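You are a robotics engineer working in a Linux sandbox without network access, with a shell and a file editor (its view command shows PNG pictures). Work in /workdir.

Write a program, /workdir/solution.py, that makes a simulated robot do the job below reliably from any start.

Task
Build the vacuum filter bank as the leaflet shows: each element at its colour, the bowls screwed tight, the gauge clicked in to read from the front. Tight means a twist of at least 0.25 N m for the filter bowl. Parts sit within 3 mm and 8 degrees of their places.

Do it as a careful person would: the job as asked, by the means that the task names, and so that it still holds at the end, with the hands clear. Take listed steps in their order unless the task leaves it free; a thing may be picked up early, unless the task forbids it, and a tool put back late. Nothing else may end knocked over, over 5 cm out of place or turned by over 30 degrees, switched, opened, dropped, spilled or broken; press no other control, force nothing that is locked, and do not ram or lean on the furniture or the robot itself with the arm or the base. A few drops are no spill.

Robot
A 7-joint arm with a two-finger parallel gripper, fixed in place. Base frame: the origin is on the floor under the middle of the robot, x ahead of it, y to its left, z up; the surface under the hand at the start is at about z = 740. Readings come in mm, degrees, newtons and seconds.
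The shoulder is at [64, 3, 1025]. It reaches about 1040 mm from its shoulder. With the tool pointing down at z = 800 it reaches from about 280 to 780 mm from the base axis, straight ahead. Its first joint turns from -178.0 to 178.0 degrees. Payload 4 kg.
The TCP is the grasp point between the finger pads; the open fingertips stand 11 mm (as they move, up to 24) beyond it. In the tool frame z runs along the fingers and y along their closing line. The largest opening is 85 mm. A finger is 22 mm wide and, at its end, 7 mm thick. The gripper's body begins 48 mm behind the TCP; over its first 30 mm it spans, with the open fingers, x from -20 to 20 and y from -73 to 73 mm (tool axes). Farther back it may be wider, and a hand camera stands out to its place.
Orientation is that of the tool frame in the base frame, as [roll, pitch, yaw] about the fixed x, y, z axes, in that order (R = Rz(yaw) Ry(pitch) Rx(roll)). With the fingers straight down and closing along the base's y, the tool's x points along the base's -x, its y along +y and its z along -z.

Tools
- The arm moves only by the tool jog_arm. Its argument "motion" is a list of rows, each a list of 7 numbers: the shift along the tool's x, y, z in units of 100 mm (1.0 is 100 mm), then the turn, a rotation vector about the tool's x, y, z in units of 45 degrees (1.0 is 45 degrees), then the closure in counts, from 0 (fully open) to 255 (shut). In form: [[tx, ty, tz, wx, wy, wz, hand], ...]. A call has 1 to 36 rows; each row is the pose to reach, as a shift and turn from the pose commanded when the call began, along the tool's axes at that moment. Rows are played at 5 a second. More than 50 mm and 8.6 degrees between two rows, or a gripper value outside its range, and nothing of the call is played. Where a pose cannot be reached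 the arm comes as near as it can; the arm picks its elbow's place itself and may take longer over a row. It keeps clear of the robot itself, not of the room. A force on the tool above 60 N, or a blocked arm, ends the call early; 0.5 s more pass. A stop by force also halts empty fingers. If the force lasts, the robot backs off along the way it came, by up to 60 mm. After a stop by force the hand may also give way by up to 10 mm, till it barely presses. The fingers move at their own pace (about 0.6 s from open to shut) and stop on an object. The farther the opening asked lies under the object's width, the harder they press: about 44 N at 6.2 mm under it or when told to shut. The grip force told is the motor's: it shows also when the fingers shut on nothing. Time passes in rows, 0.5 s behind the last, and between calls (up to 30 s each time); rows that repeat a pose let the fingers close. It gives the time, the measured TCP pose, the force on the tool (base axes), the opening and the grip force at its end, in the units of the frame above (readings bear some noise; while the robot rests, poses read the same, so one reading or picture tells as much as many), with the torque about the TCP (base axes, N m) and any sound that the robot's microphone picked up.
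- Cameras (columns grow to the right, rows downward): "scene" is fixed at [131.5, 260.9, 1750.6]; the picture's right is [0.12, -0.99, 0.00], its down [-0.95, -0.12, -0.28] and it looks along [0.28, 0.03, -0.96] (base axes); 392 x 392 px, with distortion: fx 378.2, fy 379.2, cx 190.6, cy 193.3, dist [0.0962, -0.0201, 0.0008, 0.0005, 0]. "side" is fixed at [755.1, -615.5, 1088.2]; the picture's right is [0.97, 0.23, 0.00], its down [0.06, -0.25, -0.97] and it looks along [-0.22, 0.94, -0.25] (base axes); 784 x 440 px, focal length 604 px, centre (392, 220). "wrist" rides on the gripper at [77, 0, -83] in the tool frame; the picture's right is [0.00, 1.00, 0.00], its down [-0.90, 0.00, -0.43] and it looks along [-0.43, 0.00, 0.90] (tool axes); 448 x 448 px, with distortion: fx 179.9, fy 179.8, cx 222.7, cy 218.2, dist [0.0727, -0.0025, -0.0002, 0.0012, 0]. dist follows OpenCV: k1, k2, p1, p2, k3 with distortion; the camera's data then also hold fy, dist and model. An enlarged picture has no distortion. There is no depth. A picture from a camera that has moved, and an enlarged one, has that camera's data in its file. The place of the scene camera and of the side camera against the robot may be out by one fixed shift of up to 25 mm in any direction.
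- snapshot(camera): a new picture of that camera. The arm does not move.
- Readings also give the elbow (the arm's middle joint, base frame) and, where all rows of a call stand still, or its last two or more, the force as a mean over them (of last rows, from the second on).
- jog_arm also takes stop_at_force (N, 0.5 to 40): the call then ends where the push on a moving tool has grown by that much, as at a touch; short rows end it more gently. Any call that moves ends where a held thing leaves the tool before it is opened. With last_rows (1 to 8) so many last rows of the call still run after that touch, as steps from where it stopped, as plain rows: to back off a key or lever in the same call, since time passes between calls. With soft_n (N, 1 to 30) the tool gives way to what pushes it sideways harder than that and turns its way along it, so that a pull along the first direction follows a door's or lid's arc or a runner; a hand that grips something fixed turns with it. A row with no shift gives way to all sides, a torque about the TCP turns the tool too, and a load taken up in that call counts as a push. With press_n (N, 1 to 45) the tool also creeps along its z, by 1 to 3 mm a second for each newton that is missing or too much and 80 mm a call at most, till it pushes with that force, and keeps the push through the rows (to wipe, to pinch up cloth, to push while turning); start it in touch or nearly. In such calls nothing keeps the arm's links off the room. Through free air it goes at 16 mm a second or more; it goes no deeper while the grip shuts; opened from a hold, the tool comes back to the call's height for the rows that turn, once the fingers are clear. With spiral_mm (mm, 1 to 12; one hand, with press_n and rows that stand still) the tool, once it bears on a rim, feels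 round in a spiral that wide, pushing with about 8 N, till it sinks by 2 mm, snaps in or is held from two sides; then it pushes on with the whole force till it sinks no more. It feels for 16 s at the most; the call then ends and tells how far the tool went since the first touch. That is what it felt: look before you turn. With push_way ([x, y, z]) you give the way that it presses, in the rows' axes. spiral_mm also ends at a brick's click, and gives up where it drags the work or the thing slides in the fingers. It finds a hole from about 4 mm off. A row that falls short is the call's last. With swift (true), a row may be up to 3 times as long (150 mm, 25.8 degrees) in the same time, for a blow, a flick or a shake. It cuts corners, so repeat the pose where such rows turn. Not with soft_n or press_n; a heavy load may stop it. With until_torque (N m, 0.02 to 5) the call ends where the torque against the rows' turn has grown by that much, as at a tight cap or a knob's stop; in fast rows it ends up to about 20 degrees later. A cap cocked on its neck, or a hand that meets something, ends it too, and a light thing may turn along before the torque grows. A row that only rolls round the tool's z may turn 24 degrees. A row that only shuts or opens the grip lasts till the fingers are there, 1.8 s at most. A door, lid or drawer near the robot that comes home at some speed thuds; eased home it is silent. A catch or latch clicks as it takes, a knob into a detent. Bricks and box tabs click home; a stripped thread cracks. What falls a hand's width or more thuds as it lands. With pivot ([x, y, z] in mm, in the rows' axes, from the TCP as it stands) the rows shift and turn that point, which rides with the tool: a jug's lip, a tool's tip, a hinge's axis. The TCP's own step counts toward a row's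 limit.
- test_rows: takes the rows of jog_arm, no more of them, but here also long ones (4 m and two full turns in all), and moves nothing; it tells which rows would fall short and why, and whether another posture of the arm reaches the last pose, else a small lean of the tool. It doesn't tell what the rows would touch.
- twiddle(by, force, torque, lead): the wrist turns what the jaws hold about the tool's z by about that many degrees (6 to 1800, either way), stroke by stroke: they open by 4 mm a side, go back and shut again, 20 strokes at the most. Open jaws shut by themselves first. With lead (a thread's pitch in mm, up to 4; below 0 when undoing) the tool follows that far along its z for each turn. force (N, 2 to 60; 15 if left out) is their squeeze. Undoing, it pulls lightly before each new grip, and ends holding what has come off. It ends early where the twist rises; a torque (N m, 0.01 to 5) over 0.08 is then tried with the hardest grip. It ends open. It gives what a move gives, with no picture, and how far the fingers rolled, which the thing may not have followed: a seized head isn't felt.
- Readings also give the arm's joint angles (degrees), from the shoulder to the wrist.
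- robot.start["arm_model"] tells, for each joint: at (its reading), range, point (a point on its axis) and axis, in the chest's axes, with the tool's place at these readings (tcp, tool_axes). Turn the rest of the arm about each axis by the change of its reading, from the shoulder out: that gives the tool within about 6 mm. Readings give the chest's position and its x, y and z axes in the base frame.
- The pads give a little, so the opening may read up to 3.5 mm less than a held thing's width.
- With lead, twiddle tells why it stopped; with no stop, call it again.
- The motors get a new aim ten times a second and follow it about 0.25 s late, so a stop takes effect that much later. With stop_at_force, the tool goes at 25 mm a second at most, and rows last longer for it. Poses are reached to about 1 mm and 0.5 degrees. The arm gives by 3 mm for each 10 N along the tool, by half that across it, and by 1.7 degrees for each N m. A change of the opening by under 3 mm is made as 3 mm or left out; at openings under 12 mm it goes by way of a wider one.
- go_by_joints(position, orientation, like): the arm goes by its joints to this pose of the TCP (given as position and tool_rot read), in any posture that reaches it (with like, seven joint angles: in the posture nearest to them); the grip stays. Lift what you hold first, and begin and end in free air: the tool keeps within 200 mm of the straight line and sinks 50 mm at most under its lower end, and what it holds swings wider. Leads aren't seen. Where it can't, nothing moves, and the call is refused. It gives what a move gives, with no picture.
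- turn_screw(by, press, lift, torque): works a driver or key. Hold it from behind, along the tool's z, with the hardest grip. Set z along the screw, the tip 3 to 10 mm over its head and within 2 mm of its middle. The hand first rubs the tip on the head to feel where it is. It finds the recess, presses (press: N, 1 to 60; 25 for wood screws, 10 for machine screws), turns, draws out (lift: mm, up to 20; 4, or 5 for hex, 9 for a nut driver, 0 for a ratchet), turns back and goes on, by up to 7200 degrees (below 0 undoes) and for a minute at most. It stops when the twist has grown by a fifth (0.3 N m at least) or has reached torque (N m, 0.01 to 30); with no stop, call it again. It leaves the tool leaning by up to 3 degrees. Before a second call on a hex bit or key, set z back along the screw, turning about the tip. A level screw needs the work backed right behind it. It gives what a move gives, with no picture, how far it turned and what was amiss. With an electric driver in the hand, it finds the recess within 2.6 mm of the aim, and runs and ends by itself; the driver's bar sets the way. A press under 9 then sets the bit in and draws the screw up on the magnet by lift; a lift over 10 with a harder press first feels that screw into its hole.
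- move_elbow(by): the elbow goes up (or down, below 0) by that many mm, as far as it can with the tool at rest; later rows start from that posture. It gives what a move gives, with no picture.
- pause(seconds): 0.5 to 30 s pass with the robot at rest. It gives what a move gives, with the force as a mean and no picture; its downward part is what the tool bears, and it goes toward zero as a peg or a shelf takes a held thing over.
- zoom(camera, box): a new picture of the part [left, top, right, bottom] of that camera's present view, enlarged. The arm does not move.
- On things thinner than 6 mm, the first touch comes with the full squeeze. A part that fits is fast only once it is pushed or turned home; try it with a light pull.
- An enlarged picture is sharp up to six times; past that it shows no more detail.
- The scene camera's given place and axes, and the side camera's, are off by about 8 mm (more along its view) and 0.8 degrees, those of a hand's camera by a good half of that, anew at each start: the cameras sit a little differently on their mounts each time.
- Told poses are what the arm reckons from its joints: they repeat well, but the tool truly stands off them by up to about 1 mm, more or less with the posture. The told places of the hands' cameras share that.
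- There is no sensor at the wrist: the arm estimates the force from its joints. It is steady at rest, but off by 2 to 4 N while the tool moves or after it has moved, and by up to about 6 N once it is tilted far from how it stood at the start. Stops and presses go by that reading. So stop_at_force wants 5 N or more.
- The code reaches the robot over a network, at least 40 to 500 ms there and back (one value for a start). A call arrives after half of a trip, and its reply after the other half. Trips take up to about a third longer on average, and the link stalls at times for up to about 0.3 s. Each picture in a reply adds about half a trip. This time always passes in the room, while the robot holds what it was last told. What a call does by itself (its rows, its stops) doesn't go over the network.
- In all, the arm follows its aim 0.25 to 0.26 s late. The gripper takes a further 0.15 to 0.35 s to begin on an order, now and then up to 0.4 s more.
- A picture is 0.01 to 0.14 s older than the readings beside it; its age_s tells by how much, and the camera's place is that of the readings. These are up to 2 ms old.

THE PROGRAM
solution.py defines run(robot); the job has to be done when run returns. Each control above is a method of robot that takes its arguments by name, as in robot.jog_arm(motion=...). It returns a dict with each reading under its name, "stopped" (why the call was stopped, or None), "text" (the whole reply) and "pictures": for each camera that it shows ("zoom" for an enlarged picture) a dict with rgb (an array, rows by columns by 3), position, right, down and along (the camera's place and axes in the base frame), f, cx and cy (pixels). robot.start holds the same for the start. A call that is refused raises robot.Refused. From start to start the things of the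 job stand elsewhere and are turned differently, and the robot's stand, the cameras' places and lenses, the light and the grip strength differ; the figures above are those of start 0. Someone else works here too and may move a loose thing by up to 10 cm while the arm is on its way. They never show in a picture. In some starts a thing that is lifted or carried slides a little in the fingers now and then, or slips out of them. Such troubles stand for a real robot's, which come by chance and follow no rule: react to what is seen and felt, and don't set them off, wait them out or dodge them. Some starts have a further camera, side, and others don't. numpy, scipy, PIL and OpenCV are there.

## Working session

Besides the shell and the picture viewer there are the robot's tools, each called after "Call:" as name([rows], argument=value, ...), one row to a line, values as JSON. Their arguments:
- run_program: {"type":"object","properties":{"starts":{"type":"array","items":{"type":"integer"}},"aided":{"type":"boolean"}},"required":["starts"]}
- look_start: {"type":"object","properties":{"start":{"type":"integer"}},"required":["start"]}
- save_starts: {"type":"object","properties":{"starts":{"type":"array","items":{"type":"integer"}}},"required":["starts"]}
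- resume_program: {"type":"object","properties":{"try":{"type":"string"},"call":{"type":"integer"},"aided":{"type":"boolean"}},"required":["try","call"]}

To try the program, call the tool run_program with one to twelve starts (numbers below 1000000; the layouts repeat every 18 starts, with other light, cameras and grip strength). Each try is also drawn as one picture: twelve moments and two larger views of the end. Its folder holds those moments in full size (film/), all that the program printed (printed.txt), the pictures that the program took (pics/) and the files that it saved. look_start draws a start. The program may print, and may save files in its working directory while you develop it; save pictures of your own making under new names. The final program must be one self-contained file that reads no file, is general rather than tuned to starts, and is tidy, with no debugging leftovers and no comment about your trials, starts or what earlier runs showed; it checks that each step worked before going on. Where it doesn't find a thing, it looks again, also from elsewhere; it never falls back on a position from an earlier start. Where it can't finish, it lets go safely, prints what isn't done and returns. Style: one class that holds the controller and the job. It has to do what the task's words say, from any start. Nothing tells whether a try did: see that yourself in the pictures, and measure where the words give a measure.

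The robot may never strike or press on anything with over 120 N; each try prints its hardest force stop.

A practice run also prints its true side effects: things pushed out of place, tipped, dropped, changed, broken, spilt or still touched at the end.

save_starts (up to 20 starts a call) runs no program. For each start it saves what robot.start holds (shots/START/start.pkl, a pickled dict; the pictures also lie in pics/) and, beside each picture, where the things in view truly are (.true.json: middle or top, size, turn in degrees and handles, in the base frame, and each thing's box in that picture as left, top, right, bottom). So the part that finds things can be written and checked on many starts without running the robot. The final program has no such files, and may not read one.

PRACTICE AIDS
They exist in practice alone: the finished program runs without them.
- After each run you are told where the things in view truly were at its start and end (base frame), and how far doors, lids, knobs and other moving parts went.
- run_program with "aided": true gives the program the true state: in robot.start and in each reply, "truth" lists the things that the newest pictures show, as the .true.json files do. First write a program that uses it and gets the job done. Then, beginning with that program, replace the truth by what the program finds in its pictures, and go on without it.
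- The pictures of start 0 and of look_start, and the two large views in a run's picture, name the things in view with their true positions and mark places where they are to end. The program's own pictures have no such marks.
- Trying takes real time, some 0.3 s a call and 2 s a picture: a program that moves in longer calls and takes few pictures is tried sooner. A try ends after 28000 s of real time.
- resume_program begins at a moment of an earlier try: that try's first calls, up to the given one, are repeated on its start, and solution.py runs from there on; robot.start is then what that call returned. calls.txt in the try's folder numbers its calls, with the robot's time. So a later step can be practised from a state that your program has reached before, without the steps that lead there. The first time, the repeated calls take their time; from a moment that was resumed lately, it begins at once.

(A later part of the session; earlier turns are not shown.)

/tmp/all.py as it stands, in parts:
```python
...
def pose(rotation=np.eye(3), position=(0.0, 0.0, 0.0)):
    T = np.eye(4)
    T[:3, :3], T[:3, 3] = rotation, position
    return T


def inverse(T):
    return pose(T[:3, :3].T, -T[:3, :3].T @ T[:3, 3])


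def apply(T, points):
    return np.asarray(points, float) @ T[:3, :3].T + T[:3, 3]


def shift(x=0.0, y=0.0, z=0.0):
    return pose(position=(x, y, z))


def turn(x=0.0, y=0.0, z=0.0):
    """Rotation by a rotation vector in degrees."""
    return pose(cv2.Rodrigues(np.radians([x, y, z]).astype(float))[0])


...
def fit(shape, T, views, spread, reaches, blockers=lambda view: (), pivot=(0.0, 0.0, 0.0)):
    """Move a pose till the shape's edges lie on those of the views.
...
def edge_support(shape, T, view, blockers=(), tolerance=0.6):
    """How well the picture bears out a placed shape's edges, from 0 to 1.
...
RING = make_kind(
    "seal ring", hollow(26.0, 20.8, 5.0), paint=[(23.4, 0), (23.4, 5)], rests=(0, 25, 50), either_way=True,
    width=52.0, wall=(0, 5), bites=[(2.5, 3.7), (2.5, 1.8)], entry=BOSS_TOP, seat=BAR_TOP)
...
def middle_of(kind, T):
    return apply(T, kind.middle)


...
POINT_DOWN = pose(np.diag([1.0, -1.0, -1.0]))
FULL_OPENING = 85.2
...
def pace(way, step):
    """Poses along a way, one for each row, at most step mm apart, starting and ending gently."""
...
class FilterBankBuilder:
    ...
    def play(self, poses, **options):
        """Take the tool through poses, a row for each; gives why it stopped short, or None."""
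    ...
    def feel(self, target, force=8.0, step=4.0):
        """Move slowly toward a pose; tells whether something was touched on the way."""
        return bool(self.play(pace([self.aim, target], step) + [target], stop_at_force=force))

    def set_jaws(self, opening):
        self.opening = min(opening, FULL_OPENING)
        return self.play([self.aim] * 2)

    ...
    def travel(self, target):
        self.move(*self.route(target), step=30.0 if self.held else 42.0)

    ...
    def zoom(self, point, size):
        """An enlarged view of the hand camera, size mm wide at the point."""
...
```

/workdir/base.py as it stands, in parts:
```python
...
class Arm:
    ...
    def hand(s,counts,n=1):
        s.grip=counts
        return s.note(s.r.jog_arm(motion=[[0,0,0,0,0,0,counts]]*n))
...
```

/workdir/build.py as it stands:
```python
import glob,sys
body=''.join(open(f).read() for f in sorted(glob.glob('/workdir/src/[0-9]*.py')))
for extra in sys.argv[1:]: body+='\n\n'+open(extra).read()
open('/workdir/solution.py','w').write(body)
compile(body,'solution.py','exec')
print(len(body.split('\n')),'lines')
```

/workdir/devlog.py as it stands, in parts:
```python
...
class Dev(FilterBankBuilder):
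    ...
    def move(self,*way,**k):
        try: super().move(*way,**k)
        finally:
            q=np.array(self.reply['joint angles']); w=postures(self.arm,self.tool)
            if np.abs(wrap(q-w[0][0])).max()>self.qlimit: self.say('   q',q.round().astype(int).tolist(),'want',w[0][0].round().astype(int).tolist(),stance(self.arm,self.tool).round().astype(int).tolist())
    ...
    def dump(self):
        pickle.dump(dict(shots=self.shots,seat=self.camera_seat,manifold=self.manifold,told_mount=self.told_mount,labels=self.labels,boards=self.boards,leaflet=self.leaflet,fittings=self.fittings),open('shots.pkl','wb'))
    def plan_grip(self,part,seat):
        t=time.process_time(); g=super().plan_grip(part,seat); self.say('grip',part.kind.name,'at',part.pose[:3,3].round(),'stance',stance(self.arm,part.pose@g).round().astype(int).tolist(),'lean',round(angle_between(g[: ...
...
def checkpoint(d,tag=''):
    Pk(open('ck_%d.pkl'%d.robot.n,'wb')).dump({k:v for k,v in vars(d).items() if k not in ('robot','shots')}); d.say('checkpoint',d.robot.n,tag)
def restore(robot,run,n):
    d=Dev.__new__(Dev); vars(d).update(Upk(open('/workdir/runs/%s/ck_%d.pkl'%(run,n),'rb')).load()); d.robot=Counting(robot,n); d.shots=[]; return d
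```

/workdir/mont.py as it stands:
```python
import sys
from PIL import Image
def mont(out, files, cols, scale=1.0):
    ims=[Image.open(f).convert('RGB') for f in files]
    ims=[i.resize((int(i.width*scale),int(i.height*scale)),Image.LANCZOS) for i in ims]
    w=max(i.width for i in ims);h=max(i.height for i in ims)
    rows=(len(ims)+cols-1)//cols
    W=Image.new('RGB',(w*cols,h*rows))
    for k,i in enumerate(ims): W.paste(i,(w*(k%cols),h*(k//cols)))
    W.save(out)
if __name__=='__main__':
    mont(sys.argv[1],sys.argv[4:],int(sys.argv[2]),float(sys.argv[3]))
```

Call:
run_program(starts=[10])

```text
start 10: the program ran to its end; ended at 345 s after 136 calls; force stops 0; side effects: none; picture: runs/017_start10/film.png
truly, at the start (base frame, mm): filter manifold middle [447.0, -92.0, 770.0], turned -95.0 degrees; seal ring middle [382.0, 305.0, 760.0], turned 90.0 degrees; core tube middle [330.0, 304.0, 773.0], turned 171.0 degrees; white filter element middle [512.0, 167.0, 769.0], turned 44.0 degrees; seal ring middle [382.0, 220.0, 760.0], turned 90.0 degrees; core tube middle [456.0, 220.0, 773.0], turned 90.0 degrees; yellow filter element middle [531.0, 340.0, 769.0], turned 50.0 degrees; seal ring middle [382.0, 135.0, 760.0], turned 90.0 degrees; core tube middle [630.0, 66.0, 765.0], turned 76.0 degrees; green filter element middle [528.0, 220.0, 769.0], turned 90.0 degrees; filter bowl middle [503.0, -315.0, 782.0], turned 90.0 degrees; filter bowl middle [503.0, -400.0, 782.0], turned 90.0 degrees; filter bowl middle [503.0, -485.0, 782.0], turned 90.0 degrees; vacuum gauge middle [398.0, -400.0, 768.0], turned -90.0 degrees; parts board middle [448.0, 220.0, 750.0], turned -90.0 degrees; leaflet middle [783.0, -86.0, 873.0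], turned -87.0 degrees
truly, at the end (base frame, mm): filter manifold middle [447.0, -92.0, 770.0], turned -95.0 degrees; seal ring middle [382.0, 305.0, 760.0], turned 91.0 degrees; core tube middle [331.0, 303.0, 773.0], turned 171.0 degrees; white filter element middle [512.0, 167.0, 769.0], turned 44.0 degrees; seal ring middle [383.0, 221.0, 760.0], turned 89.0 degrees; core tube middle [456.0, 220.0, 773.0], turned 90.0 degrees; yellow filter element middle [532.0, 339.0, 769.0], turned 50.0 degrees; seal ring middle [382.0, 135.0, 760.0], turned 90.0 degrees; core tube middle [630.0, 66.0, 765.0], turned 76.0 degrees; green filter element middle [528.0, 219.0, 769.0], turned 90.0 degrees; filter bowl middle [503.0, -315.0, 782.0], turned 90.0 degrees; filter bowl middle [503.0, -400.0, 782.0], turned 90.0 degrees; filter bowl middle [503.0, -485.0, 782.0], turned 90.0 degrees; vacuum gauge middle [398.0, -400.0, 768.0], turned -90.0 degrees; parts board middle [448.0, 220.0, 750.0], turned -90.0 degrees; leaflet middle [783.0, -86.0, 873.0], turned -87.0 degrees
0.04] w 51.3 13.2 aim-tool [0.0, -0.36, -0.02]
[  296 #42]    ! [381.9, 135.4, 777.7] F [1.0, -0.3, 0.7] w 50.2 stopped in row 3: the held thing left the tool; the commanded pose is now the measured one
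[  296 #42] up p [381.9, 135.4, 777.7] rot [-179.9, -0.1, -1.7] F [1.0, -0.3, 0.7] T [0.18, 0.04, -0.04] w 50.2 8.2 aim-tool [0.0, 0.0, 0.0]
[  297 #42]    ! [382.0, 135.3, 780.8] F [1.0, -0.3, -0.3] w 50.2 stopped in row 3: the held thing left the tool; the commanded pose is now the measured one
[  297 #42] up p [382.0, 135.3, 780.8] rot [-179.9, -0.1, -1.7] F [1.0, -0.3, -0.3] T [0.13, 0.06, -0.05] w 50.2 2.0 aim-tool [0.0, 0.0, 0.0]
[  298 #42]    ! [381.5, 134.6, 793.8] F [0.0, -1.2, 0.5] w 38.4 stopped in row 3: the held thing left the tool; the commanded pose is now the measured one
[  298 #42] up p [381.5, 134.6, 793.8] rot [-179.9, -0.1, -1.7] F [0.0, -1.2, 0.5] T [0.23, 0.04, 0.05] w 38.4 0.0 aim-tool [0.0, 0.0, 0.0]
[  302 #42] there p [610.0, 280.1, 799.7] rot [-179.9, -0.1, -1.7] F [0.9, -0.1, 0.4] T [0.04, 0.13, 0.13] w 48.3 0.1 aim-tool [0.0, -0.1, 0.3]
[  308 #42] wait p [610.1, 279.9, 799.8] rot [-179.9, -0.1, -1.7] F [0.8, 0.1, 0.7] T [0.02, 0.13, 0.13] w 48.3 0.1 aim-tool [-0.1, 0.1, 0.2]
[  314 #42] grip seal ring at [382. 305. 757.] stance [43, 444, 777, 0, 0, -3] lean 0 0.1s
[  322 #42] shut p [381.8, 304.8, 772.1] rot [-179.9, -0.1, 40.8] F [-0.5, -1.4, 2.6] T [0.29, -0.11, 0.08] w 51.7 20.0 aim-tool [0.22, 0.2, 0.2]
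[  323 #42] up p [381.7, 305.0, 774.7] rot [-179.9, -0.1, 40.8] F [1.7, 0.0, -0.5] T [0.17, 0.18, 0.04] w 46.0 6.3 aim-tool [0.32, -0.0, 0.6]
[  324 #42] up p [381.7, 304.8, 776.5] rot [-179.8, 0.0, 40.8] F [2.2, -0.7, -4.3] T [0.17, 0.26, 0.03] w 46.4 6.0 aim-tool [0.32, 0.2, 1.8]
[  326 #42]    ! [382.0, 304.8, 778.3] F [1.0, -1.2, -3.2] w 46.0 stopped in row 3: the held thing left the tool; the commanded pose is now the measured one
[  326 #42] up p [382.0, 304.8, 778.3] rot [-180.0, 0.0, 40.8] F [1.0, -1.2, -3.2] T [0.21, 0.15, 0.11] w 46.0 6.1 aim-tool [0.0, 0.0, 0.0]
[  329 #42] up p [382.3, 305.0, 809.7] rot [-179.9, -0.2, 40.7] F [-0.7, -0.9, 0.5] T [0.32, -0.14, 0.06] w 46.7 0.2 aim-tool [-0.3, -0.2, -1.4]
[  333 #42] there p [560.1, 59.9, 800.7] rot [-179.9, -0.2, 40.7] F [1.4, -0.5, 1.2] T [0.13, 0.1, 0.11] w 46.7 0.1 aim-tool [-0.1, 0.1, -0.7]
[  339 #42] wait p [560.1, 60.0, 800.8] rot [-179.9, -0.2, 40.7] F [1.4, -0.5, 1.1] T [0.14, 0.1, 0.11] w 46.7 0.1 aim-tool [-0.1, 0.0, -0.8]
[  345 #42] checkpoint 124
```

```bash
cd /workdir; python3 mont.py v/a.png 4 0.7 $(ls runs/017_start10/pics/*zoom*.png | tail -12); grep checkp runs/017_start10/printed.txt
```

```text
[  252 #42] checkpoint 88 
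[  345 #42] checkpoint 124 
```

```bash
cd /workdir; sed -n '/checkpoint 88/,$p' runs/017_start10/printed.txt | sed -e 's/rot \[[^]]*\] //; s/T \[[^]]*\] //; s/aim-tool.*//; s/; the comm.*//' | head -16
```

```text
[  252 #42] checkpoint 88 
[  252 #42] grip seal ring at [382. 220. 757.] stance [34, 390, 776, 0, 0, -25] lean 0 0.2s
[  263 #42] shut p [381.3, 221.0, 772.2] F [3.3, -1.1, -1.2] w 50.9 4.8 
[  264 #42]    ! [381.0, 221.4, 775.4] F [1.2, -0.8, 2.5] w 49.0 stopped in row 3: the held thing left the tool
[  264 #42] up p [381.0, 221.4, 775.4] F [1.2, -0.8, 2.5] w 49.0 24.9 
[  266 #42] up p [380.9, 221.5, 778.0] F [-0.3, 0.2, -0.5] w 51.3 5.9 
[  267 #42]    ! [381.6, 221.4, 781.8] F [-0.2, -0.3, 1.2] w 49.8 stopped in row 3: the held thing left the tool
[  267 #42] up p [381.6, 221.4, 781.8] F [-0.2, -0.3, 1.2] w 49.8 3.6 
[  269 #42] up p [381.6, 221.4, 811.6] F [-0.3, -1.4, 0.7] w 48.6 0.1 
[  273 #42] there p [610.1, 200.2, 799.3] F [2.8, -0.5, 0.7] w 48.6 0.1 
[  279 #42] wait p [610.1, 200.2, 799.4] F [3.0, -0.4, 0.7] w 48.6 0.0 
[  285 #42] grip seal ring at [382. 135. 757.] stance [23, 349, 776, 0, 0, -24] lean 0 0.1s
[  293 #42] shut p [382.0, 134.9, 771.5] F [1.7, -2.0, 2.2] w 52.1 17.2 
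[  295 #42] up p [382.1, 135.3, 774.8] F [1.4, -0.2, 0.4] w 51.3 13.2 
[  296 #42]    ! [381.9, 135.4, 777.7] F [1.0, -0.3, 0.7] w 50.2 stopped in row 3: the held thing left the tool
[  296 #42] up p [381.9, 135.4, 777.7] F [1.0, -0.3, 0.7] w 50.2 8.2 
```

View /workdir/v/a.png

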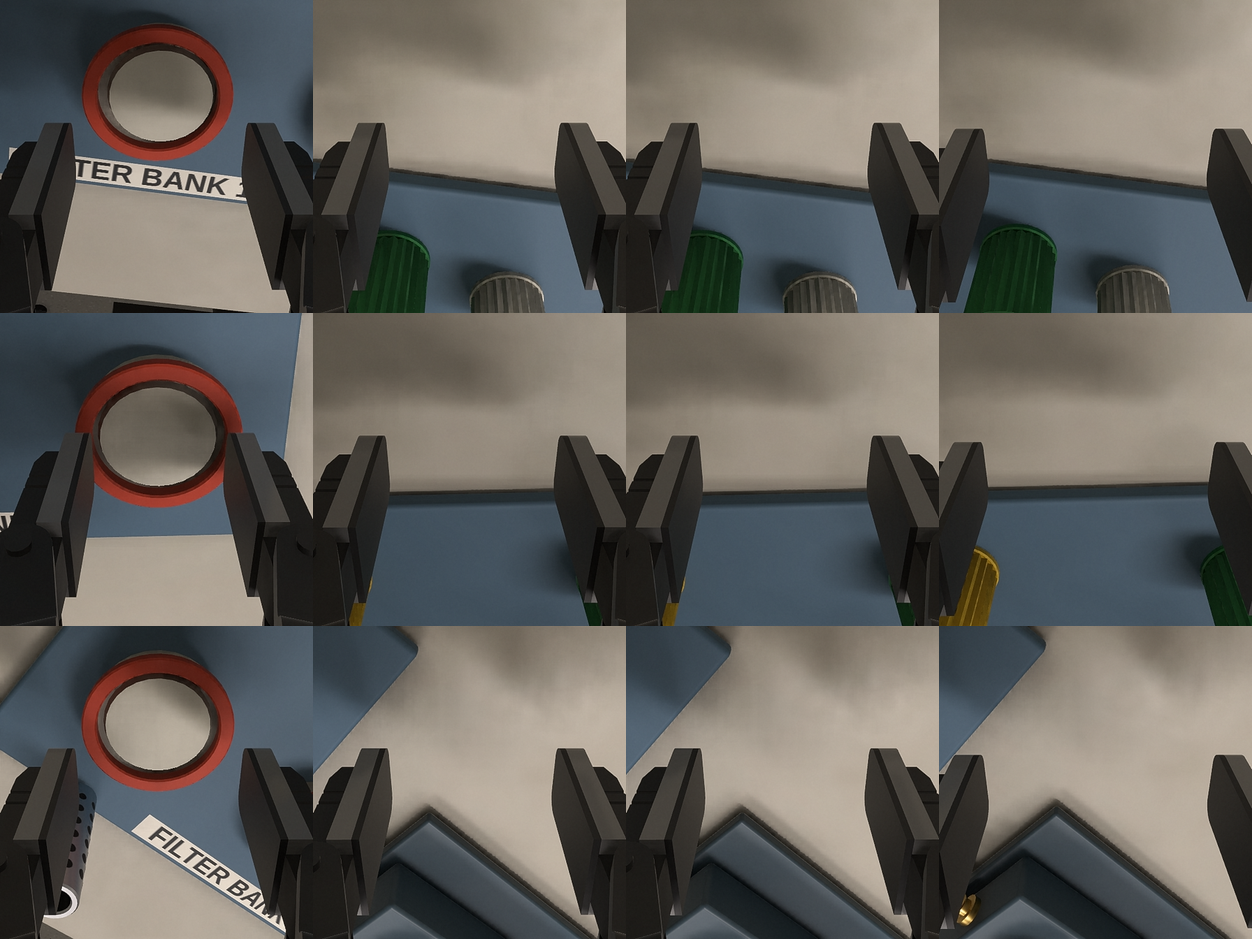

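```bash
cd /workdir; cat >> devlog.py <<'E'
def brief(d,tag):
    r=d.reply; print(tag,'z',r['position'][2],'Fz',r['force'][2],'w',r['gripper_width'],r['gripper_force'],(r['stopped'] or '')[:36])
def wc(c): return FULL_OPENING-c*0.3335
E
cat > exp7.py <<'E'
def run(robot):
    d=restore(robot,'017_start10',88); d.say=lambda *a:None
    Z=lambda:robot.zoom(camera='wrist',box=[160,190,290,320])
    spots=[(610,200),(610,280),(560,60)]
    for n,(part,spot) in enumerate(zip([p for p in d.parts if p.kind is RING],spots)):
        g=d.plan_grip(part,shift(0,0,RING.seat))@shift(z=4.5); d.opening=63
        d.travel(part.pose@g@shift(z=-40)); d.move(part.pose@g,step=8)
        if n<2:
            d.set_jaws(wc((105,106)[n])); brief(d,'shut')
            d.play(pace([d.aim,shift(z=9)@d.aim],1.5)); brief(d,'up')
        else:
            d.opening=wc(111); d.play([shift(z=1.2*k)@d.aim for k in range(1,10)]); brief(d,'pluck')
        d.play(pace([d.aim,shift(z=30)@d.aim],10)); brief(d,'up'); Z()
        if n==0:
            for c in (114,123,114): d.set_jaws(wc(c)); brief(d,c); Z()
        T=d.aim.copy(); T[:3,3]=(*spot,800)
        try: d.travel(T)
        except RuntimeError as e: print(e); d.travel(T)
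        brief(d,'there'); Z()
        d.play([d.aim]*25); brief(d,'wait'); Z()
        d.move(shift(z=-37)@d.aim,step=10); d.set_jaws(63); d.move(shift(z=40)@d.aim); Z()
    checkpoint(d)
E
python3 build.py devlog.py exp7.py
```

```text
1430 lines
```

Call:
resume_program(try="017_start10", call=88)

```text
start 10: the program crashed; ended at 342 s after 47 calls; force stops 0; side effects: none; picture: runs/018_start10/film.png
truly, at the start (base frame, mm): filter manifold middle [447.0, -92.0, 770.0], turned -95.0 degrees; seal ring middle [382.0, 305.0, 760.0], turned 90.0 degrees; core tube middle [330.0, 304.0, 773.0], turned 171.0 degrees; white filter element middle [512.0, 167.0, 769.0], turned 44.0 degrees; seal ring middle [382.0, 220.0, 760.0], turned 90.0 degrees; core tube middle [456.0, 220.0, 773.0], turned 90.0 degrees; yellow filter element middle [531.0, 340.0, 769.0], turned 50.0 degrees; seal ring middle [382.0, 135.0, 760.0], turned 90.0 degrees; core tube middle [630.0, 66.0, 765.0], turned 76.0 degrees; green filter element middle [528.0, 220.0, 769.0], turned 90.0 degrees; filter bowl middle [503.0, -315.0, 782.0], turned 90.0 degrees; filter bowl middle [503.0, -400.0, 782.0], turned 90.0 degrees; filter bowl middle [503.0, -485.0, 782.0], turned 90.0 degrees; vacuum gauge middle [398.0, -400.0, 768.0], turned -90.0 degrees; parts board middle [448.0, 220.0, 750.0], turned -90.0 degrees; leaflet middle [783.0, -86.0, 873.0], turned -87.0 degrees
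truly, at the end (base frame, mm): filter manifold middle [447.0, -92.0, 770.0], turned -95.0 degrees; seal ring middle [381.0, 304.0, 760.0], turned 90.0 degrees; core tube middle [330.0, 304.0, 773.0], turned 171.0 degrees; white filter element middle [512.0, 167.0, 769.0], turned 44.0 degrees; seal ring middle [382.0, 220.0, 760.0], turned 89.0 degrees; core tube middle [456.0, 220.0, 773.0], turned 90.0 degrees; yellow filter element middle [531.0, 340.0, 769.0], turned 50.0 degrees; seal ring middle [382.0, 135.0, 760.0], turned 90.0 degrees; core tube middle [630.0, 66.0, 765.0], turned 76.0 degrees; green filter element middle [528.0, 220.0, 769.0], turned 90.0 degrees; filter bowl middle [503.0, -315.0, 782.0], turned 90.0 degrees; filter bowl middle [503.0, -400.0, 782.0], turned 90.0 degrees; filter bowl middle [503.0, -485.0, 782.0], turned 90.0 degrees; vacuum gauge middle [398.0, -400.0, 768.0], turned -90.0 degrees; parts board middle [448.0, 220.0, 750.0], turned -90.0 degrees; leaflet middle [783.0, -86.0, 873.0], turned -87.0 degrees
shut z 772.6 Fz 1.4 w 50.9 1.7 stopped in row 2: the held thing lef
up z 781.1 Fz 0.4 w 50.5 0.8 
up z 811.6 Fz 1.2 w 50.2 0.5 
114 z 811.8 Fz 1.2 w 48.3 0.1 
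123 z 811.8 Fz 1.3 w 44.5 0.1 
114 z 811.8 Fz 1.2 w 47.1 0.1 
there z 799.4 Fz 0.6 w 47.1 0.0 
wait z 799.6 Fz 0.8 w 47.1 0.0 
shut z 772.2 Fz 0.7 w 52.1 7.6 
up z 776.6 Fz -2.1 w 46.4 17.7 stopped in row 6: the held thing lef
up z 806.4 Fz -0.8 w 50.2 0.0 
there z 800.6 Fz 2.3 w 50.2 0.2 
wait z 800.6 Fz 2.5 w 50.2 0.0 
pluck z 783.6 Fz 1.0 w 47.9 0.1 
up z 813.2 Fz 1.5 w 47.9 0.0 
there z 800.1 Fz 1.5 w 47.9 0.1 
wait z 800.2 Fz 1.7 w 47.9 0.1 
Traceback (most recent call last):
  File "solution.py", line 1429, in run
    checkpoint(d)
    ~~~~~~~~~~^^^
  File "solution.py", line 1400, in checkpoint
    Pk(open('ck_%d.pkl'%d.robot.n,'wb')).dump({k:v for k,v in vars(d).items() if k not in ('robot','shots')}); d.say('checkpoint',d.robot.n,tag)
    ~~~~~~~~~~~~~~~~~~~~~~~~~~~~~~~~~~~~~~~~~^^^^^^^^^^^^^^^^^^^^^^^^^^^^^^^^^^^^^^^^^^^^^^^^^^^^^^^^^^^^^^^^
AttributeError: Can't get local object 'run.<locals>.<lambda>'
```

```bash
cd /workdir; python3 mont.py v/a.png 5 0.55 $(ls runs/018_start10/pics/*zoom*.png | tail -15)
```

```text
(no output)
```

View /workdir/v/a.png

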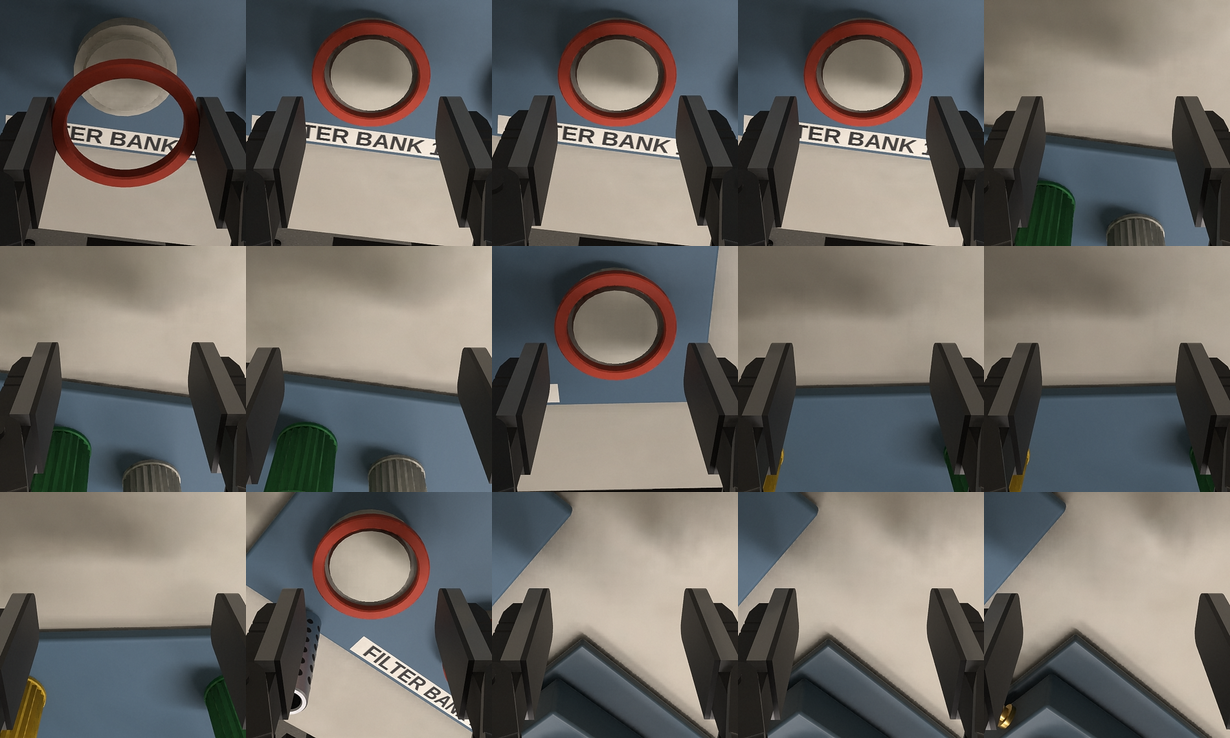

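```bash
cd /workdir; cat >> devlog.py <<'E'
class Quiet(Dev):
    def say(self,*a): pass
def series(d,tag,n=6):
    out=[]
    for i in range(n):
        r=d.robot.pause(seconds=0.5); out.append('%.1f/%.1f'%(r['gripper_width'],r['gripper_force']))
    print(tag,' '.join(out))
E
cat > exp7.py <<'E'
def run(robot):
    d=restore(robot,'017_start10',88); d.__class__=Quiet
    Z=lambda:d.robot.zoom(camera='wrist',box=[160,190,290,320])
    rings=[p for p in d.parts if p.kind is RING]
    def go(part,deep):
        g=d.plan_grip(part,shift(0,0,RING.seat))@shift(z=deep); d.opening=63
        d.travel(part.pose@g@shift(z=-40)); d.move(part.pose@g,step=8)
    go(rings[1],1.5)
    for c in (105,114,123):
        d.set_jaws(wc(c)); series(d,'stand %d'%c); Z()
    d.set_jaws(63); d.move(shift(z=40)@d.aim)
    go(rings[0],5.5); d.set_jaws(wc(105)); series(d,'shut')
    d.play(pace([d.aim,shift(z=9)@d.aim],1.5)); series(d,'up'); Z()
    d.play(pace([d.aim,shift(z=40)@d.aim],10)); series(d,'up'); Z()
    T=d.aim.copy(); T[:3,3]=(610,200,822); d.play(pace([d.aim,T,shift(z=-50)@T],15)+[shift(z=-50)@T]); series(d,'there'); Z()
    d.move(shift(z=-10)@d.aim,step=5); d.set_jaws(63); Z()
    d.move(shift(z=-0.9)@d.aim); brief(d,'low'); checkpoint(d); print(d.robot.n)
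    for c in (105,114,123):
        d.set_jaws(wc(c)); series(d,'table %d'%c); Z()
E
python3 build.py devlog.py exp7.py
```

```text
1434 lines
```

Call:
resume_program(try="017_start10", call=88)

```text
start 10: the program ran to its end; ended at 368 s after 89 calls; force stops 0; side effects: none; picture: runs/019_start10/film.png
truly, at the start (base frame, mm): filter manifold middle [447.0, -92.0, 770.0], turned -95.0 degrees; seal ring middle [382.0, 305.0, 760.0], turned 90.0 degrees; core tube middle [330.0, 304.0, 773.0], turned 171.0 degrees; white filter element middle [512.0, 167.0, 769.0], turned 44.0 degrees; seal ring middle [382.0, 220.0, 760.0], turned 90.0 degrees; core tube middle [456.0, 220.0, 773.0], turned 90.0 degrees; yellow filter element middle [531.0, 340.0, 769.0], turned 50.0 degrees; seal ring middle [382.0, 135.0, 760.0], turned 90.0 degrees; core tube middle [630.0, 66.0, 765.0], turned 76.0 degrees; green filter element middle [528.0, 220.0, 769.0], turned 90.0 degrees; filter bowl middle [503.0, -315.0, 782.0], turned 90.0 degrees; filter bowl middle [503.0, -400.0, 782.0], turned 90.0 degrees; filter bowl middle [503.0, -485.0, 782.0], turned 90.0 degrees; vacuum gauge middle [398.0, -400.0, 768.0], turned -90.0 degrees; parts board middle [448.0, 220.0, 750.0], turned -90.0 degrees; leaflet middle [783.0, -86.0, 873.0], turned -87.0 degrees
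truly, at the end (base frame, mm): filter manifold middle [447.0, -92.0, 770.0], turned -95.0 degrees; seal ring middle [382.0, 305.0, 760.0], turned 90.0 degrees; core tube middle [330.0, 304.0, 773.0], turned 171.0 degrees; white filter element middle [512.0, 167.0, 769.0], turned 44.0 degrees; seal ring middle [382.0, 221.0, 760.0], turned 89.0 degrees; core tube middle [456.0, 220.0, 773.0], turned 90.0 degrees; yellow filter element middle [531.0, 340.0, 769.0], turned 50.0 degrees; seal ring middle [382.0, 136.0, 760.0], turned 90.0 degrees; core tube middle [630.0, 66.0, 765.0], turned 76.0 degrees; green filter element middle [528.0, 220.0, 769.0], turned 90.0 degrees; filter bowl middle [503.0, -315.0, 782.0], turned 90.0 degrees; filter bowl middle [503.0, -400.0, 782.0], turned 90.0 degrees; filter bowl middle [503.0, -485.0, 782.0], turned 90.0 degrees; vacuum gauge middle [398.0, -400.0, 768.0], turned -90.0 degrees; parts board middle [448.0, 220.0, 750.0], turned -90.0 degrees; leaflet middle [783.0, -86.0, 873.0], turned -87.0 degrees
stand 105 52.1/5.8 52.1/5.8 52.1/6.2 52.1/6.2 52.1/6.4 52.1/6.1
stand 114 52.1/17.4 52.1/17.8 52.1/16.9 52.1/17.5 52.1/17.6 52.1/17.9
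stand 123 52.1/28.8 52.1/28.9 52.1/29.1 52.1/28.7 52.1/29.4 52.1/29.7
shut 51.3/3.2 51.3/3.0 51.3/3.3 51.3/3.5 51.3/3.3 51.3/3.3
up 51.3/3.5 51.3/3.6 51.3/3.9 51.3/3.8 51.3/4.3 51.3/4.0
up 49.8/0.2 49.8/0.1 49.8/0.0 49.8/0.0 49.8/0.1 49.8/0.1
there 49.8/0.0 49.8/0.0 49.8/0.0 49.8/0.1 49.8/0.1 49.8/0.0
low z 760.8 Fz 0.9 w 62.7 0.1 
153
table 105 50.9/0.1 50.9/0.1 50.9/0.1 50.9/0.1 50.9/0.0 50.9/0.0
table 114 47.5/0.8 47.5/0.2 47.5/0.6 47.5/0.2 47.5/0.8 47.5/1.0
table 123 44.1/0.8 44.1/0.8 44.1/0.6 44.1/1.3 44.1/0.7 44.1/0.3
```

```bash
cd /workdir; python3 mont.py v/a.png 5 0.6 $(ls runs/019_start10/pics/*zoom*.png | tail -10)
```

```text
(no output)
```

View /workdir/v/a.png

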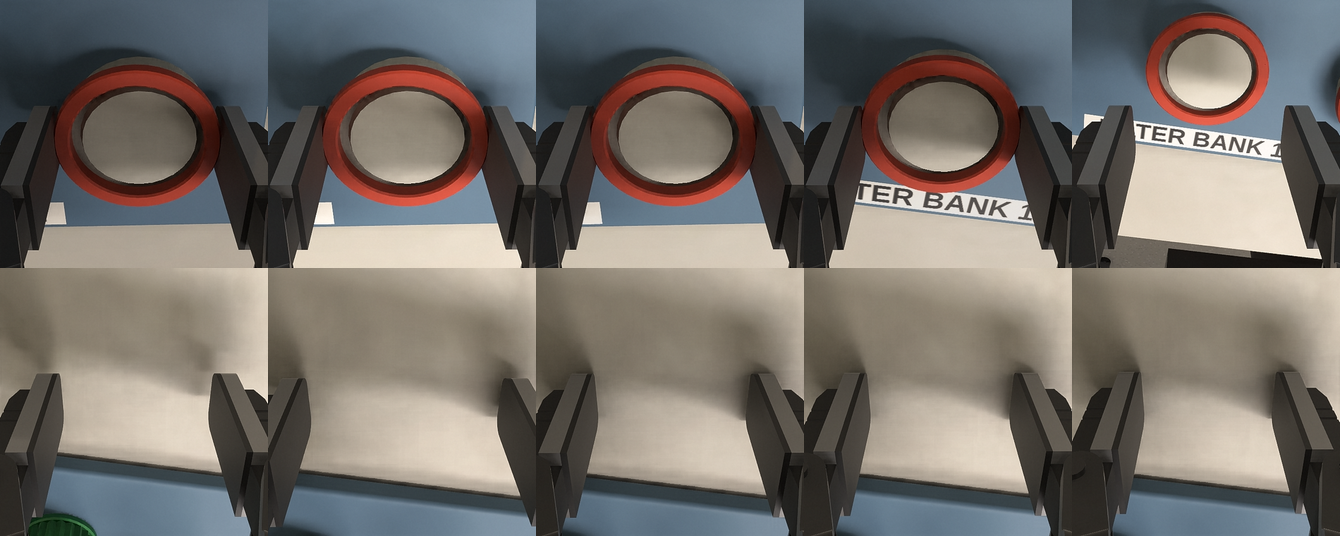

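```bash
cd /workdir
cat > exp7.py <<'E'
def run(robot):
    d=restore(robot,'017_start10',88); d.__class__=Quiet
    Z=lambda:d.robot.zoom(camera='wrist',box=[140,170,310,340])
    rings=[p for p in d.parts if p.kind is RING]
    def go(part,deep,side=0,w=63):
        g=d.plan_grip(part,shift(0,0,RING.seat))@shift(y=side,z=deep); d.opening=w
        d.travel(part.pose@g@shift(z=-40)); 
        if side: d.move(part.pose@g@shift(z=-6),step=8); print(d.feel(part.pose@g@shift(z=3),5.0,1.0))
        else: d.move(part.pose@g,step=8)
        brief(d,'at')
    go(rings[0],5.5); d.set_jaws(wc(111)); series(d,'shut',2)
    d.play([shift(z=20)@d.aim,shift(z=40)@d.aim]); brief(d,'up'); series(d,'up'); Z(); Z()
    d.set_jaws(63); d.move(shift(z=30)@d.aim)
    go(rings[1],-8,21.8,20); Z(); d.set_jaws(0); series(d,'wall',2); Z()
    d.play(pace([d.aim,shift(z=12)@d.aim],3)); brief(d,'up'); series(d,'up'); Z()
    d.play(pace([d.aim,shift(z=60)@d.aim,shift(z=60,x=80)@d.aim,shift(z=20)@d.aim],30)); brief(d,'shake'); series(d,'up'); Z()
    d.move(shift(z=-30)@d.aim,step=8); d.set_jaws(20); d.move(shift(z=30)@d.aim)
    go(rings[2],-1.5); d.set_jaws(30); series(d,'hard',2)
    d.play([shift(z=20)@d.aim,shift(z=40)@d.aim]); brief(d,'up'); series(d,'up'); Z(); Z()
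E
python3 build.py devlog.py exp7.py
```

```text
1434 lines
```

Call:
resume_program(try="017_start10", call=88)

```text
start 10: the program ran to its end; ended at 332 s after 57 calls; force stops 0; side effects: none; picture: runs/020_start10/film.png
truly, at the start (base frame, mm): filter manifold middle [447.0, -92.0, 770.0], turned -95.0 degrees; seal ring middle [382.0, 305.0, 760.0], turned 90.0 degrees; core tube middle [330.0, 304.0, 773.0], turned 171.0 degrees; white filter element middle [512.0, 167.0, 769.0], turned 44.0 degrees; seal ring middle [382.0, 220.0, 760.0], turned 90.0 degrees; core tube middle [456.0, 220.0, 773.0], turned 90.0 degrees; yellow filter element middle [531.0, 340.0, 769.0], turned 50.0 degrees; seal ring middle [382.0, 135.0, 760.0], turned 90.0 degrees; core tube middle [630.0, 66.0, 765.0], turned 76.0 degrees; green filter element middle [528.0, 220.0, 769.0], turned 90.0 degrees; filter bowl middle [503.0, -315.0, 782.0], turned 90.0 degrees; filter bowl middle [503.0, -400.0, 782.0], turned 90.0 degrees; filter bowl middle [503.0, -485.0, 782.0], turned 90.0 degrees; vacuum gauge middle [398.0, -400.0, 768.0], turned -90.0 degrees; parts board middle [448.0, 220.0, 750.0], turned -90.0 degrees; leaflet middle [783.0, -86.0, 873.0], turned -87.0 degrees
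truly, at the end (base frame, mm): filter manifold middle [447.0, -92.0, 770.0], turned -95.0 degrees; seal ring middle [386.0, 305.0, 761.0], turned 93.0 degrees; core tube middle [298.0, 262.0, 747.0], turned 73.0 degrees; white filter element middle [513.0, 168.0, 769.0], turned 43.0 degrees; seal ring middle [384.0, 221.0, 760.0], turned 87.0 degrees; core tube middle [458.0, 221.0, 773.0], turned 88.0 degrees; yellow filter element middle [537.0, 334.0, 769.0], turned 51.0 degrees; seal ring middle [381.0, 136.0, 760.0], turned 94.0 degrees; core tube middle [630.0, 66.0, 765.0], turned 76.0 degrees; green filter element middle [530.0, 220.0, 769.0], turned 88.0 degrees; filter bowl middle [503.0, -315.0, 782.0], turned 90.0 degrees; filter bowl middle [503.0, -400.0, 782.0], turned 90.0 degrees; filter bowl middle [503.0, -485.0, 782.0], turned 90.0 degrees; vacuum gauge middle [398.0, -400.0, 768.0], turned -90.0 degrees; parts board middle [449.0, 221.0, 750.0], turned -90.0 degrees
at z 771.1 Fz 1.8 w 63.1 0.2 
shut 51.3/10.4 51.3/10.4
up z 811.1 Fz 0.8 w 47.1 0.5 stopped in row 2: the held thing lef
up 46.7/0.1 46.7/0.1 46.7/0.1 46.7/0.0 46.7/0.0 46.7/0.1
True
at z 785.0 Fz 2.1 w 20.1 0.0 stopped in row 9: the force on the t
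wall 0.0/20.3 0.0/19.9
up z 792.6 Fz -0.7 w 0.0 24.2 stopped in row 4: the held thing lef
up 0.0/23.8 0.0/23.1 0.0/23.8 0.0/23.4 0.0/23.8 0.0/23.6
shake z 813.0 Fz 0.6 w 0.0 23.8 
up 0.0/23.7 0.0/24.4 0.0/23.9 0.0/24.0 0.0/23.7 0.0/23.5
at z 778.8 Fz 0.9 w 62.3 0.0 
hard 51.7/30.0 51.7/29.3
up z 818.6 Fz -1.1 w 29.6 0.0 stopped in row 2: the held thing lef
up 29.6/0.0 29.6/0.0 29.6/0.0 29.6/0.0 29.6/0.0 29.6/0.0
```

```bash
cd /workdir; python3 mont.py v/a.png 3 0.8 $(ls runs/020_start10/pics/*zoom*.png | tail -8 | sed -n '1p;3,7p')
```

```text
(no output)
```

View /workdir/v/a.png

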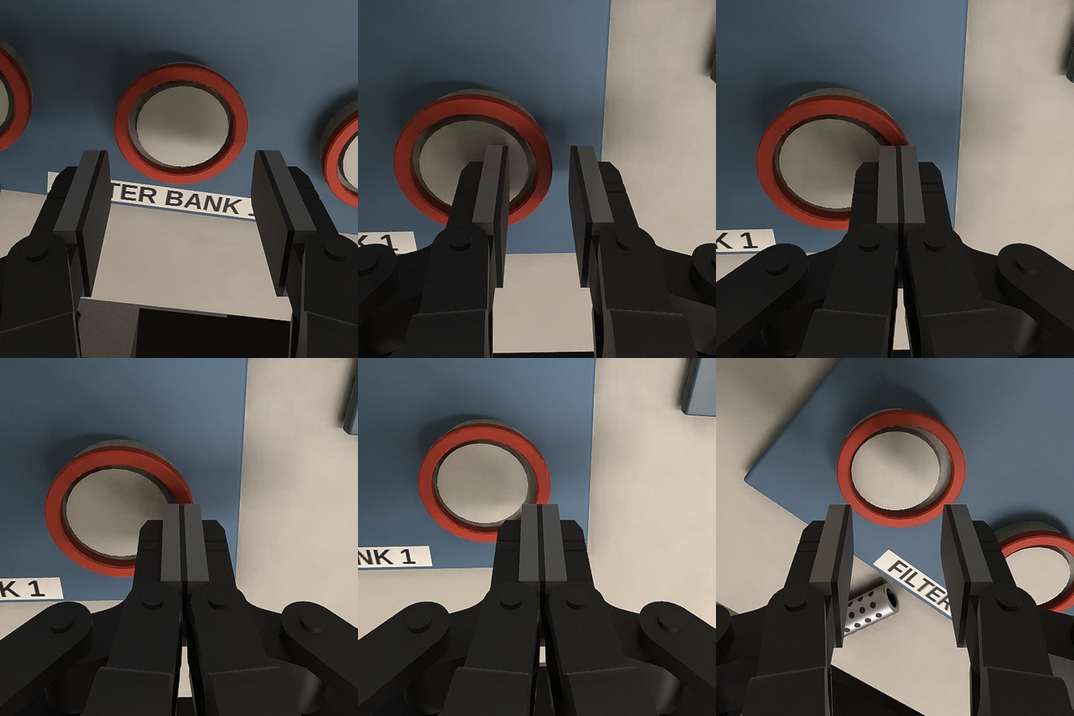

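```bash
cd /workdir
cat >> devlog.py <<'E'
def slid(d,T0):
    v=d.zoom(apply(d.tool,middle_of(RING,T0)),90); v=Record(**{**vars(v),'camera':inverse(v.tool)@v.camera}); f=[(v.hand[0],np.eye(4))]; R=[]
    for dz,sw in itertools.product((0,2,4,6,8),(0,-15,15)):
        T=shift(z=dz)@T0@shift(z=2.5)@turn(*(T0[:3,:3].T@(0,sw,0)))@shift(z=-2.5); T=fit(RING.shape,T,[v],(3,1,3,4,8,4),(2,1.5,1,.7,.5),lambda _:f,RING.middle); R.append((edge_support(RING.shape,T,v,f,.35),T))
    s,T=max(R,key=lambda r:r[0]); return '%.2f mid %s ax %s w %.1f/%.1f'%(s,middle_of(RING,T).round(1).tolist(),np.degrees(T[:2,2]).round().tolist(),d.width,d.reply['gripper_force'])
E
cat > exp7.py <<'E'
def run(robot):
    d=restore(robot,'017_start10',88); d.__class__=Quiet
    rings=[p for p in d.parts if p.kind is RING]
    for part,spot in zip(rings,[(610,200),(610,280),(560,65)]):
        g=d.plan_grip(part,shift(0,0,RING.seat))@shift(z=5.5); d.opening=58
        d.travel(part.pose@g@shift(z=-40)); d.move(part.pose@g,step=8)
        c=103; log=[]
        for i in range(10):
            d.set_jaws(wc(c)); f=np.mean([d.reply['gripper_force']]+[d.robot.pause(seconds=.5)['gripper_force'] for _ in range(2)]); log.append('%d:%.1f/%.1f'%(c,d.width,f))
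            if 0.5<f<1.7: break
            c+=1 if f<=0.5 else -max(1,int((f-1)/1.3)); d.set_jaws(58)
        print(log); T0=inverse(d.tool)@part.pose; print('shut',slid(d,T0))
        def go(*w,step=10):
            s=d.play(pace([d.aim,*w],step)+[w[-1]]*2)
            if s: print(s[:40]); go(w[-1],step=step)
        go(shift(z=9)@d.aim,step=2); print('up',slid(d,T0))
        go(shift(z=45)@d.aim); print('up',slid(d,T0))
        d.play([d.aim]*30); print('wait',slid(d,T0))
        T=d.aim.copy(); T[:2,3]=spot; go(T,step=20); print('there',slid(d,T0))
        T=T.copy(); T[2,3]=763; go(T); d.set_jaws(60); go(shift(z=60)@d.aim)
        part.pose=shift(*spot,740)
    d.__class__=Dev; checkpoint(d); d.dump()
E
python3 build.py devlog.py exp7.py
```

```text
1442 lines
```

Call:
resume_program(try="017_start10", call=88)

```text
start 10: the program ran to its end; ended at 372 s after 59 calls; force stops 0; side effects: none; picture: runs/021_start10/film.png
truly, at the start (base frame, mm): filter manifold middle [447.0, -92.0, 770.0], turned -95.0 degrees; seal ring middle [382.0, 305.0, 760.0], turned 90.0 degrees; core tube middle [330.0, 304.0, 773.0], turned 171.0 degrees; white filter element middle [512.0, 167.0, 769.0], turned 44.0 degrees; seal ring middle [382.0, 220.0, 760.0], turned 90.0 degrees; core tube middle [456.0, 220.0, 773.0], turned 90.0 degrees; yellow filter element middle [531.0, 340.0, 769.0], turned 50.0 degrees; seal ring middle [382.0, 135.0, 760.0], turned 90.0 degrees; core tube middle [630.0, 66.0, 765.0], turned 76.0 degrees; green filter element middle [528.0, 220.0, 769.0], turned 90.0 degrees; filter bowl middle [503.0, -315.0, 782.0], turned 90.0 degrees; filter bowl middle [503.0, -400.0, 782.0], turned 90.0 degrees; filter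 bowl middle [503.0, -485.0, 782.0], turned 90.0 degrees; vacuum gauge middle [398.0, -400.0, 768.0], turned -90.0 degrees; parts board middle [448.0, 220.0, 750.0], turned -90.0 degrees; leaflet middle [783.0, -86.0, 873.0], turned -87.0 degrees
truly, at the end (base frame, mm): filter manifold middle [447.0, -92.0, 770.0], turned -95.0 degrees; seal ring middle [382.0, 306.0, 760.0], turned 91.0 degrees; core tube middle [330.0, 304.0, 773.0], turned 171.0 degrees; white filter element middle [512.0, 167.0, 769.0], turned 44.0 degrees; seal ring middle [610.0, 201.0, 742.0], turned 89.0 degrees; core tube middle [456.0, 220.0, 773.0], turned 90.0 degrees; yellow filter element middle [531.0, 340.0, 769.0], turned 50.0 degrees; seal ring middle [610.0, 281.0, 742.0], turned 90.0 degrees; core tube middle [630.0, 66.0, 765.0], turned 76.0 degrees; green filter element middle [528.0, 220.0, 769.0], turned 90.0 degrees; filter bowl middle [503.0, -315.0, 782.0], turned 90.0 degrees; filter bowl middle [503.0, -400.0, 782.0], turned 90.0 degrees; filter bowl middle [503.0, -485.0, 782.0], turned 90.0 degrees; vacuum gauge middle [398.0, -400.0, 768.0], turned -90.0 degrees; parts board middle [448.0, 220.0, 750.0], turned -90.0 degrees; leaflet middle [783.0, -86.0, 873.0], turned -87.0 degrees
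['103:51.3/0.1', '104:51.3/1.7', '103:50.9/0.6']
shut 0.81 mid [0.8, -1.3, 12.5] ax [0.0, -0.0] w 50.9/0.9
up 0.77 mid [0.8, -1.3, 12.5] ax [0.0, -0.0] w 50.9/0.1
up 0.78 mid [0.7, -1.2, 12.7] ax [0.0, -0.0] w 50.9/0.3
wait 0.77 mid [0.7, -1.2, 12.7] ax [0.0, -0.0] w 50.9/0.6
there 0.71 mid [0.3, -1.0, 13.0] ax [0.0, 1.0] w 50.9/0.4
['103:51.7/1.5']
shut 0.85 mid [1.2, -1.2, 12.0] ax [0.0, 0.0] w 51.7/1.3
up 0.84 mid [0.4, -1.2, 15.4] ax [1.0, 1.0] w 51.3/0.9
up 0.81 mid [0.4, -1.2, 16.0] ax [1.0, 1.0] w 51.3/1.2
wait 0.81 mid [0.5, -1.2, 15.9] ax [1.0, 1.0] w 51.3/0.4
there 0.80 mid [0.3, -1.2, 18.0] ax [1.0, 0.0] w 51.3/0.7
['103:51.7/1.1']
shut 0.76 mid [-0.4, -1.0, 13.7] ax [0.0, 2.0] w 51.7/0.8
up 0.45 mid [-0.6, -0.5, 20.2] ax [9.0, -4.0] w 51.7/0.5
up 0.15 mid [-0.7, 1.5, 16.9] ax [-16.0, -0.0] w 51.3/0.1
wait 0.15 mid [-0.7, 1.5, 16.9] ax [-16.0, -0.0] w 51.3/0.1
there 0.12 mid [0.0, 1.1, 15.0] ax [-13.0, 1.0] w 51.3/0.0
[  372 #14] checkpoint 147
```

```bash
cd /workdir
cat > exp7.py <<'E'
def run(robot):
    d=restore(robot,'021_start10',147); d.__class__=Quiet
    Z=lambda:d.robot.zoom(camera='wrist',box=[140,170,310,340])
    def go(*w,step=10):
        s=d.play(pace([d.aim,*w],step)+[w[-1]]*2)
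        if s: print(s[:40]); go(w[-1],step=step)
    d.parts=[p for p in d.parts if p.kind is not RING]
    R=turn(z=20)@POINT_DOWN
    d.opening=20; T=shift(610,281,790)@R@shift(y=21.8); d.travel(T); T=T.copy(); T[2,3]=765.3; go(T,step=5); brief(d,'at')
    d.set_jaws(0); series(d,'wall',3); Z()
    go(shift(z=30)@d.aim); series(d,'up',3); Z()
    d.play(pace([d.aim,shift(z=60)@d.aim,shift(z=60,x=80)@d.aim,shift(z=20)@d.aim],40)); series(d,'shake',3); Z()
    go(T); d.set_jaws(20); go(shift(z=40)@T)
    d.opening=60; T=shift(610,201,790)@R; d.travel(T); T=T.copy(); T[2,3]=762.6; go(T,step=5); brief(d,'at')
    for c in (108,117,130):
        d.set_jaws(wc(c)); series(d,'table %d'%c,4); Z()
    go(shift(z=4)@T,step=2); series(d,'up',4); Z()
    go(shift(z=30)@T); series(d,'up',4); Z()
E
python3 build.py devlog.py exp7.py
```

```text
1438 lines
```

Call:
resume_program(try="021_start10", call=147)

```text
start 10: the program ran to its end; ended at 443 s after 52 calls; force stops 0; side effects: none; picture: runs/022_start10/film.png
truly, at the start (base frame, mm): filter manifold middle [447.0, -92.0, 770.0], turned -95.0 degrees; seal ring middle [382.0, 305.0, 760.0], turned 90.0 degrees; core tube middle [330.0, 304.0, 773.0], turned 171.0 degrees; white filter element middle [512.0, 167.0, 769.0], turned 44.0 degrees; seal ring middle [382.0, 220.0, 760.0], turned 90.0 degrees; core tube middle [456.0, 220.0, 773.0], turned 90.0 degrees; yellow filter element middle [531.0, 340.0, 769.0], turned 50.0 degrees; seal ring middle [382.0, 135.0, 760.0], turned 90.0 degrees; core tube middle [630.0, 66.0, 765.0], turned 76.0 degrees; green filter element middle [528.0, 220.0, 769.0], turned 90.0 degrees; filter bowl middle [503.0, -315.0, 782.0], turned 90.0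 degrees; filter bowl middle [503.0, -400.0, 782.0], turned 90.0 degrees; filter bowl middle [503.0, -485.0, 782.0], turned 90.0 degrees; vacuum gauge middle [398.0, -400.0, 768.0], turned -90.0 degrees; parts board middle [448.0, 220.0, 750.0], turned -90.0 degrees; leaflet middle [783.0, -86.0, 873.0], turned -87.0 degrees
truly, at the end (base frame, mm): filter manifold middle [447.0, -92.0, 770.0], turned -95.0 degrees; seal ring middle [382.0, 306.0, 760.0], turned 91.0 degrees; core tube middle [330.0, 304.0, 773.0], turned 171.0 degrees; white filter element middle [512.0, 167.0, 769.0], turned 44.0 degrees; seal ring middle [609.0, 202.0, 742.0], turned 90.0 degrees; core tube middle [456.0, 220.0, 773.0], turned 90.0 degrees; yellow filter element middle [531.0, 340.0, 769.0], turned 50.0 degrees; seal ring middle [609.0, 282.0, 742.0], turned 93.0 degrees; core tube middle [630.0, 66.0, 765.0], turned 76.0 degrees; green filter element middle [528.0, 220.0, 769.0], turned 90.0 degrees; filter bowl middle [503.0, -315.0, 782.0], turned 90.0 degrees; filter bowl middle [503.0, -400.0, 782.0], turned 90.0 degrees; filter bowl middle [503.0, -485.0, 782.0], turned 90.0 degrees; vacuum gauge middle [398.0, -400.0, 768.0], turned -90.0 degrees; parts board middle [448.0, 220.0, 750.0], turned -90.0 degrees; leaflet middle [783.0, -86.0, 873.0], turned -87.0 degrees
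at z 764.8 Fz 0.5 w 20.5 0.1 
wall 7.6/30.1 7.6/30.1 7.6/30.1
up 7.6/30.0 7.6/30.3 7.6/29.9
shake 7.6/29.4 7.6/29.9 7.6/29.6
at z 762.6 Fz 1.6 w 59.7 0.1 
table 108 49.8/1.4 49.0/0.7 49.0/0.8 49.0/0.2
table 117 47.1/0.0 45.2/0.9 45.2/1.9 45.2/0.7
table 130 42.6/1.2 42.6/0.7 42.6/0.9 42.6/0.8
up 42.2/0.3 42.2/0.3 42.2/0.1 42.2/0.7
up 42.2/0.0 42.2/0.1 42.2/0.0 42.2/0.0
```

```bash
cd /workdir; python3 mont.py v/a.png 4 0.7 $(ls runs/022_start10/pics/*zoom*.png | tail -8)
```

```text
(no output)
```

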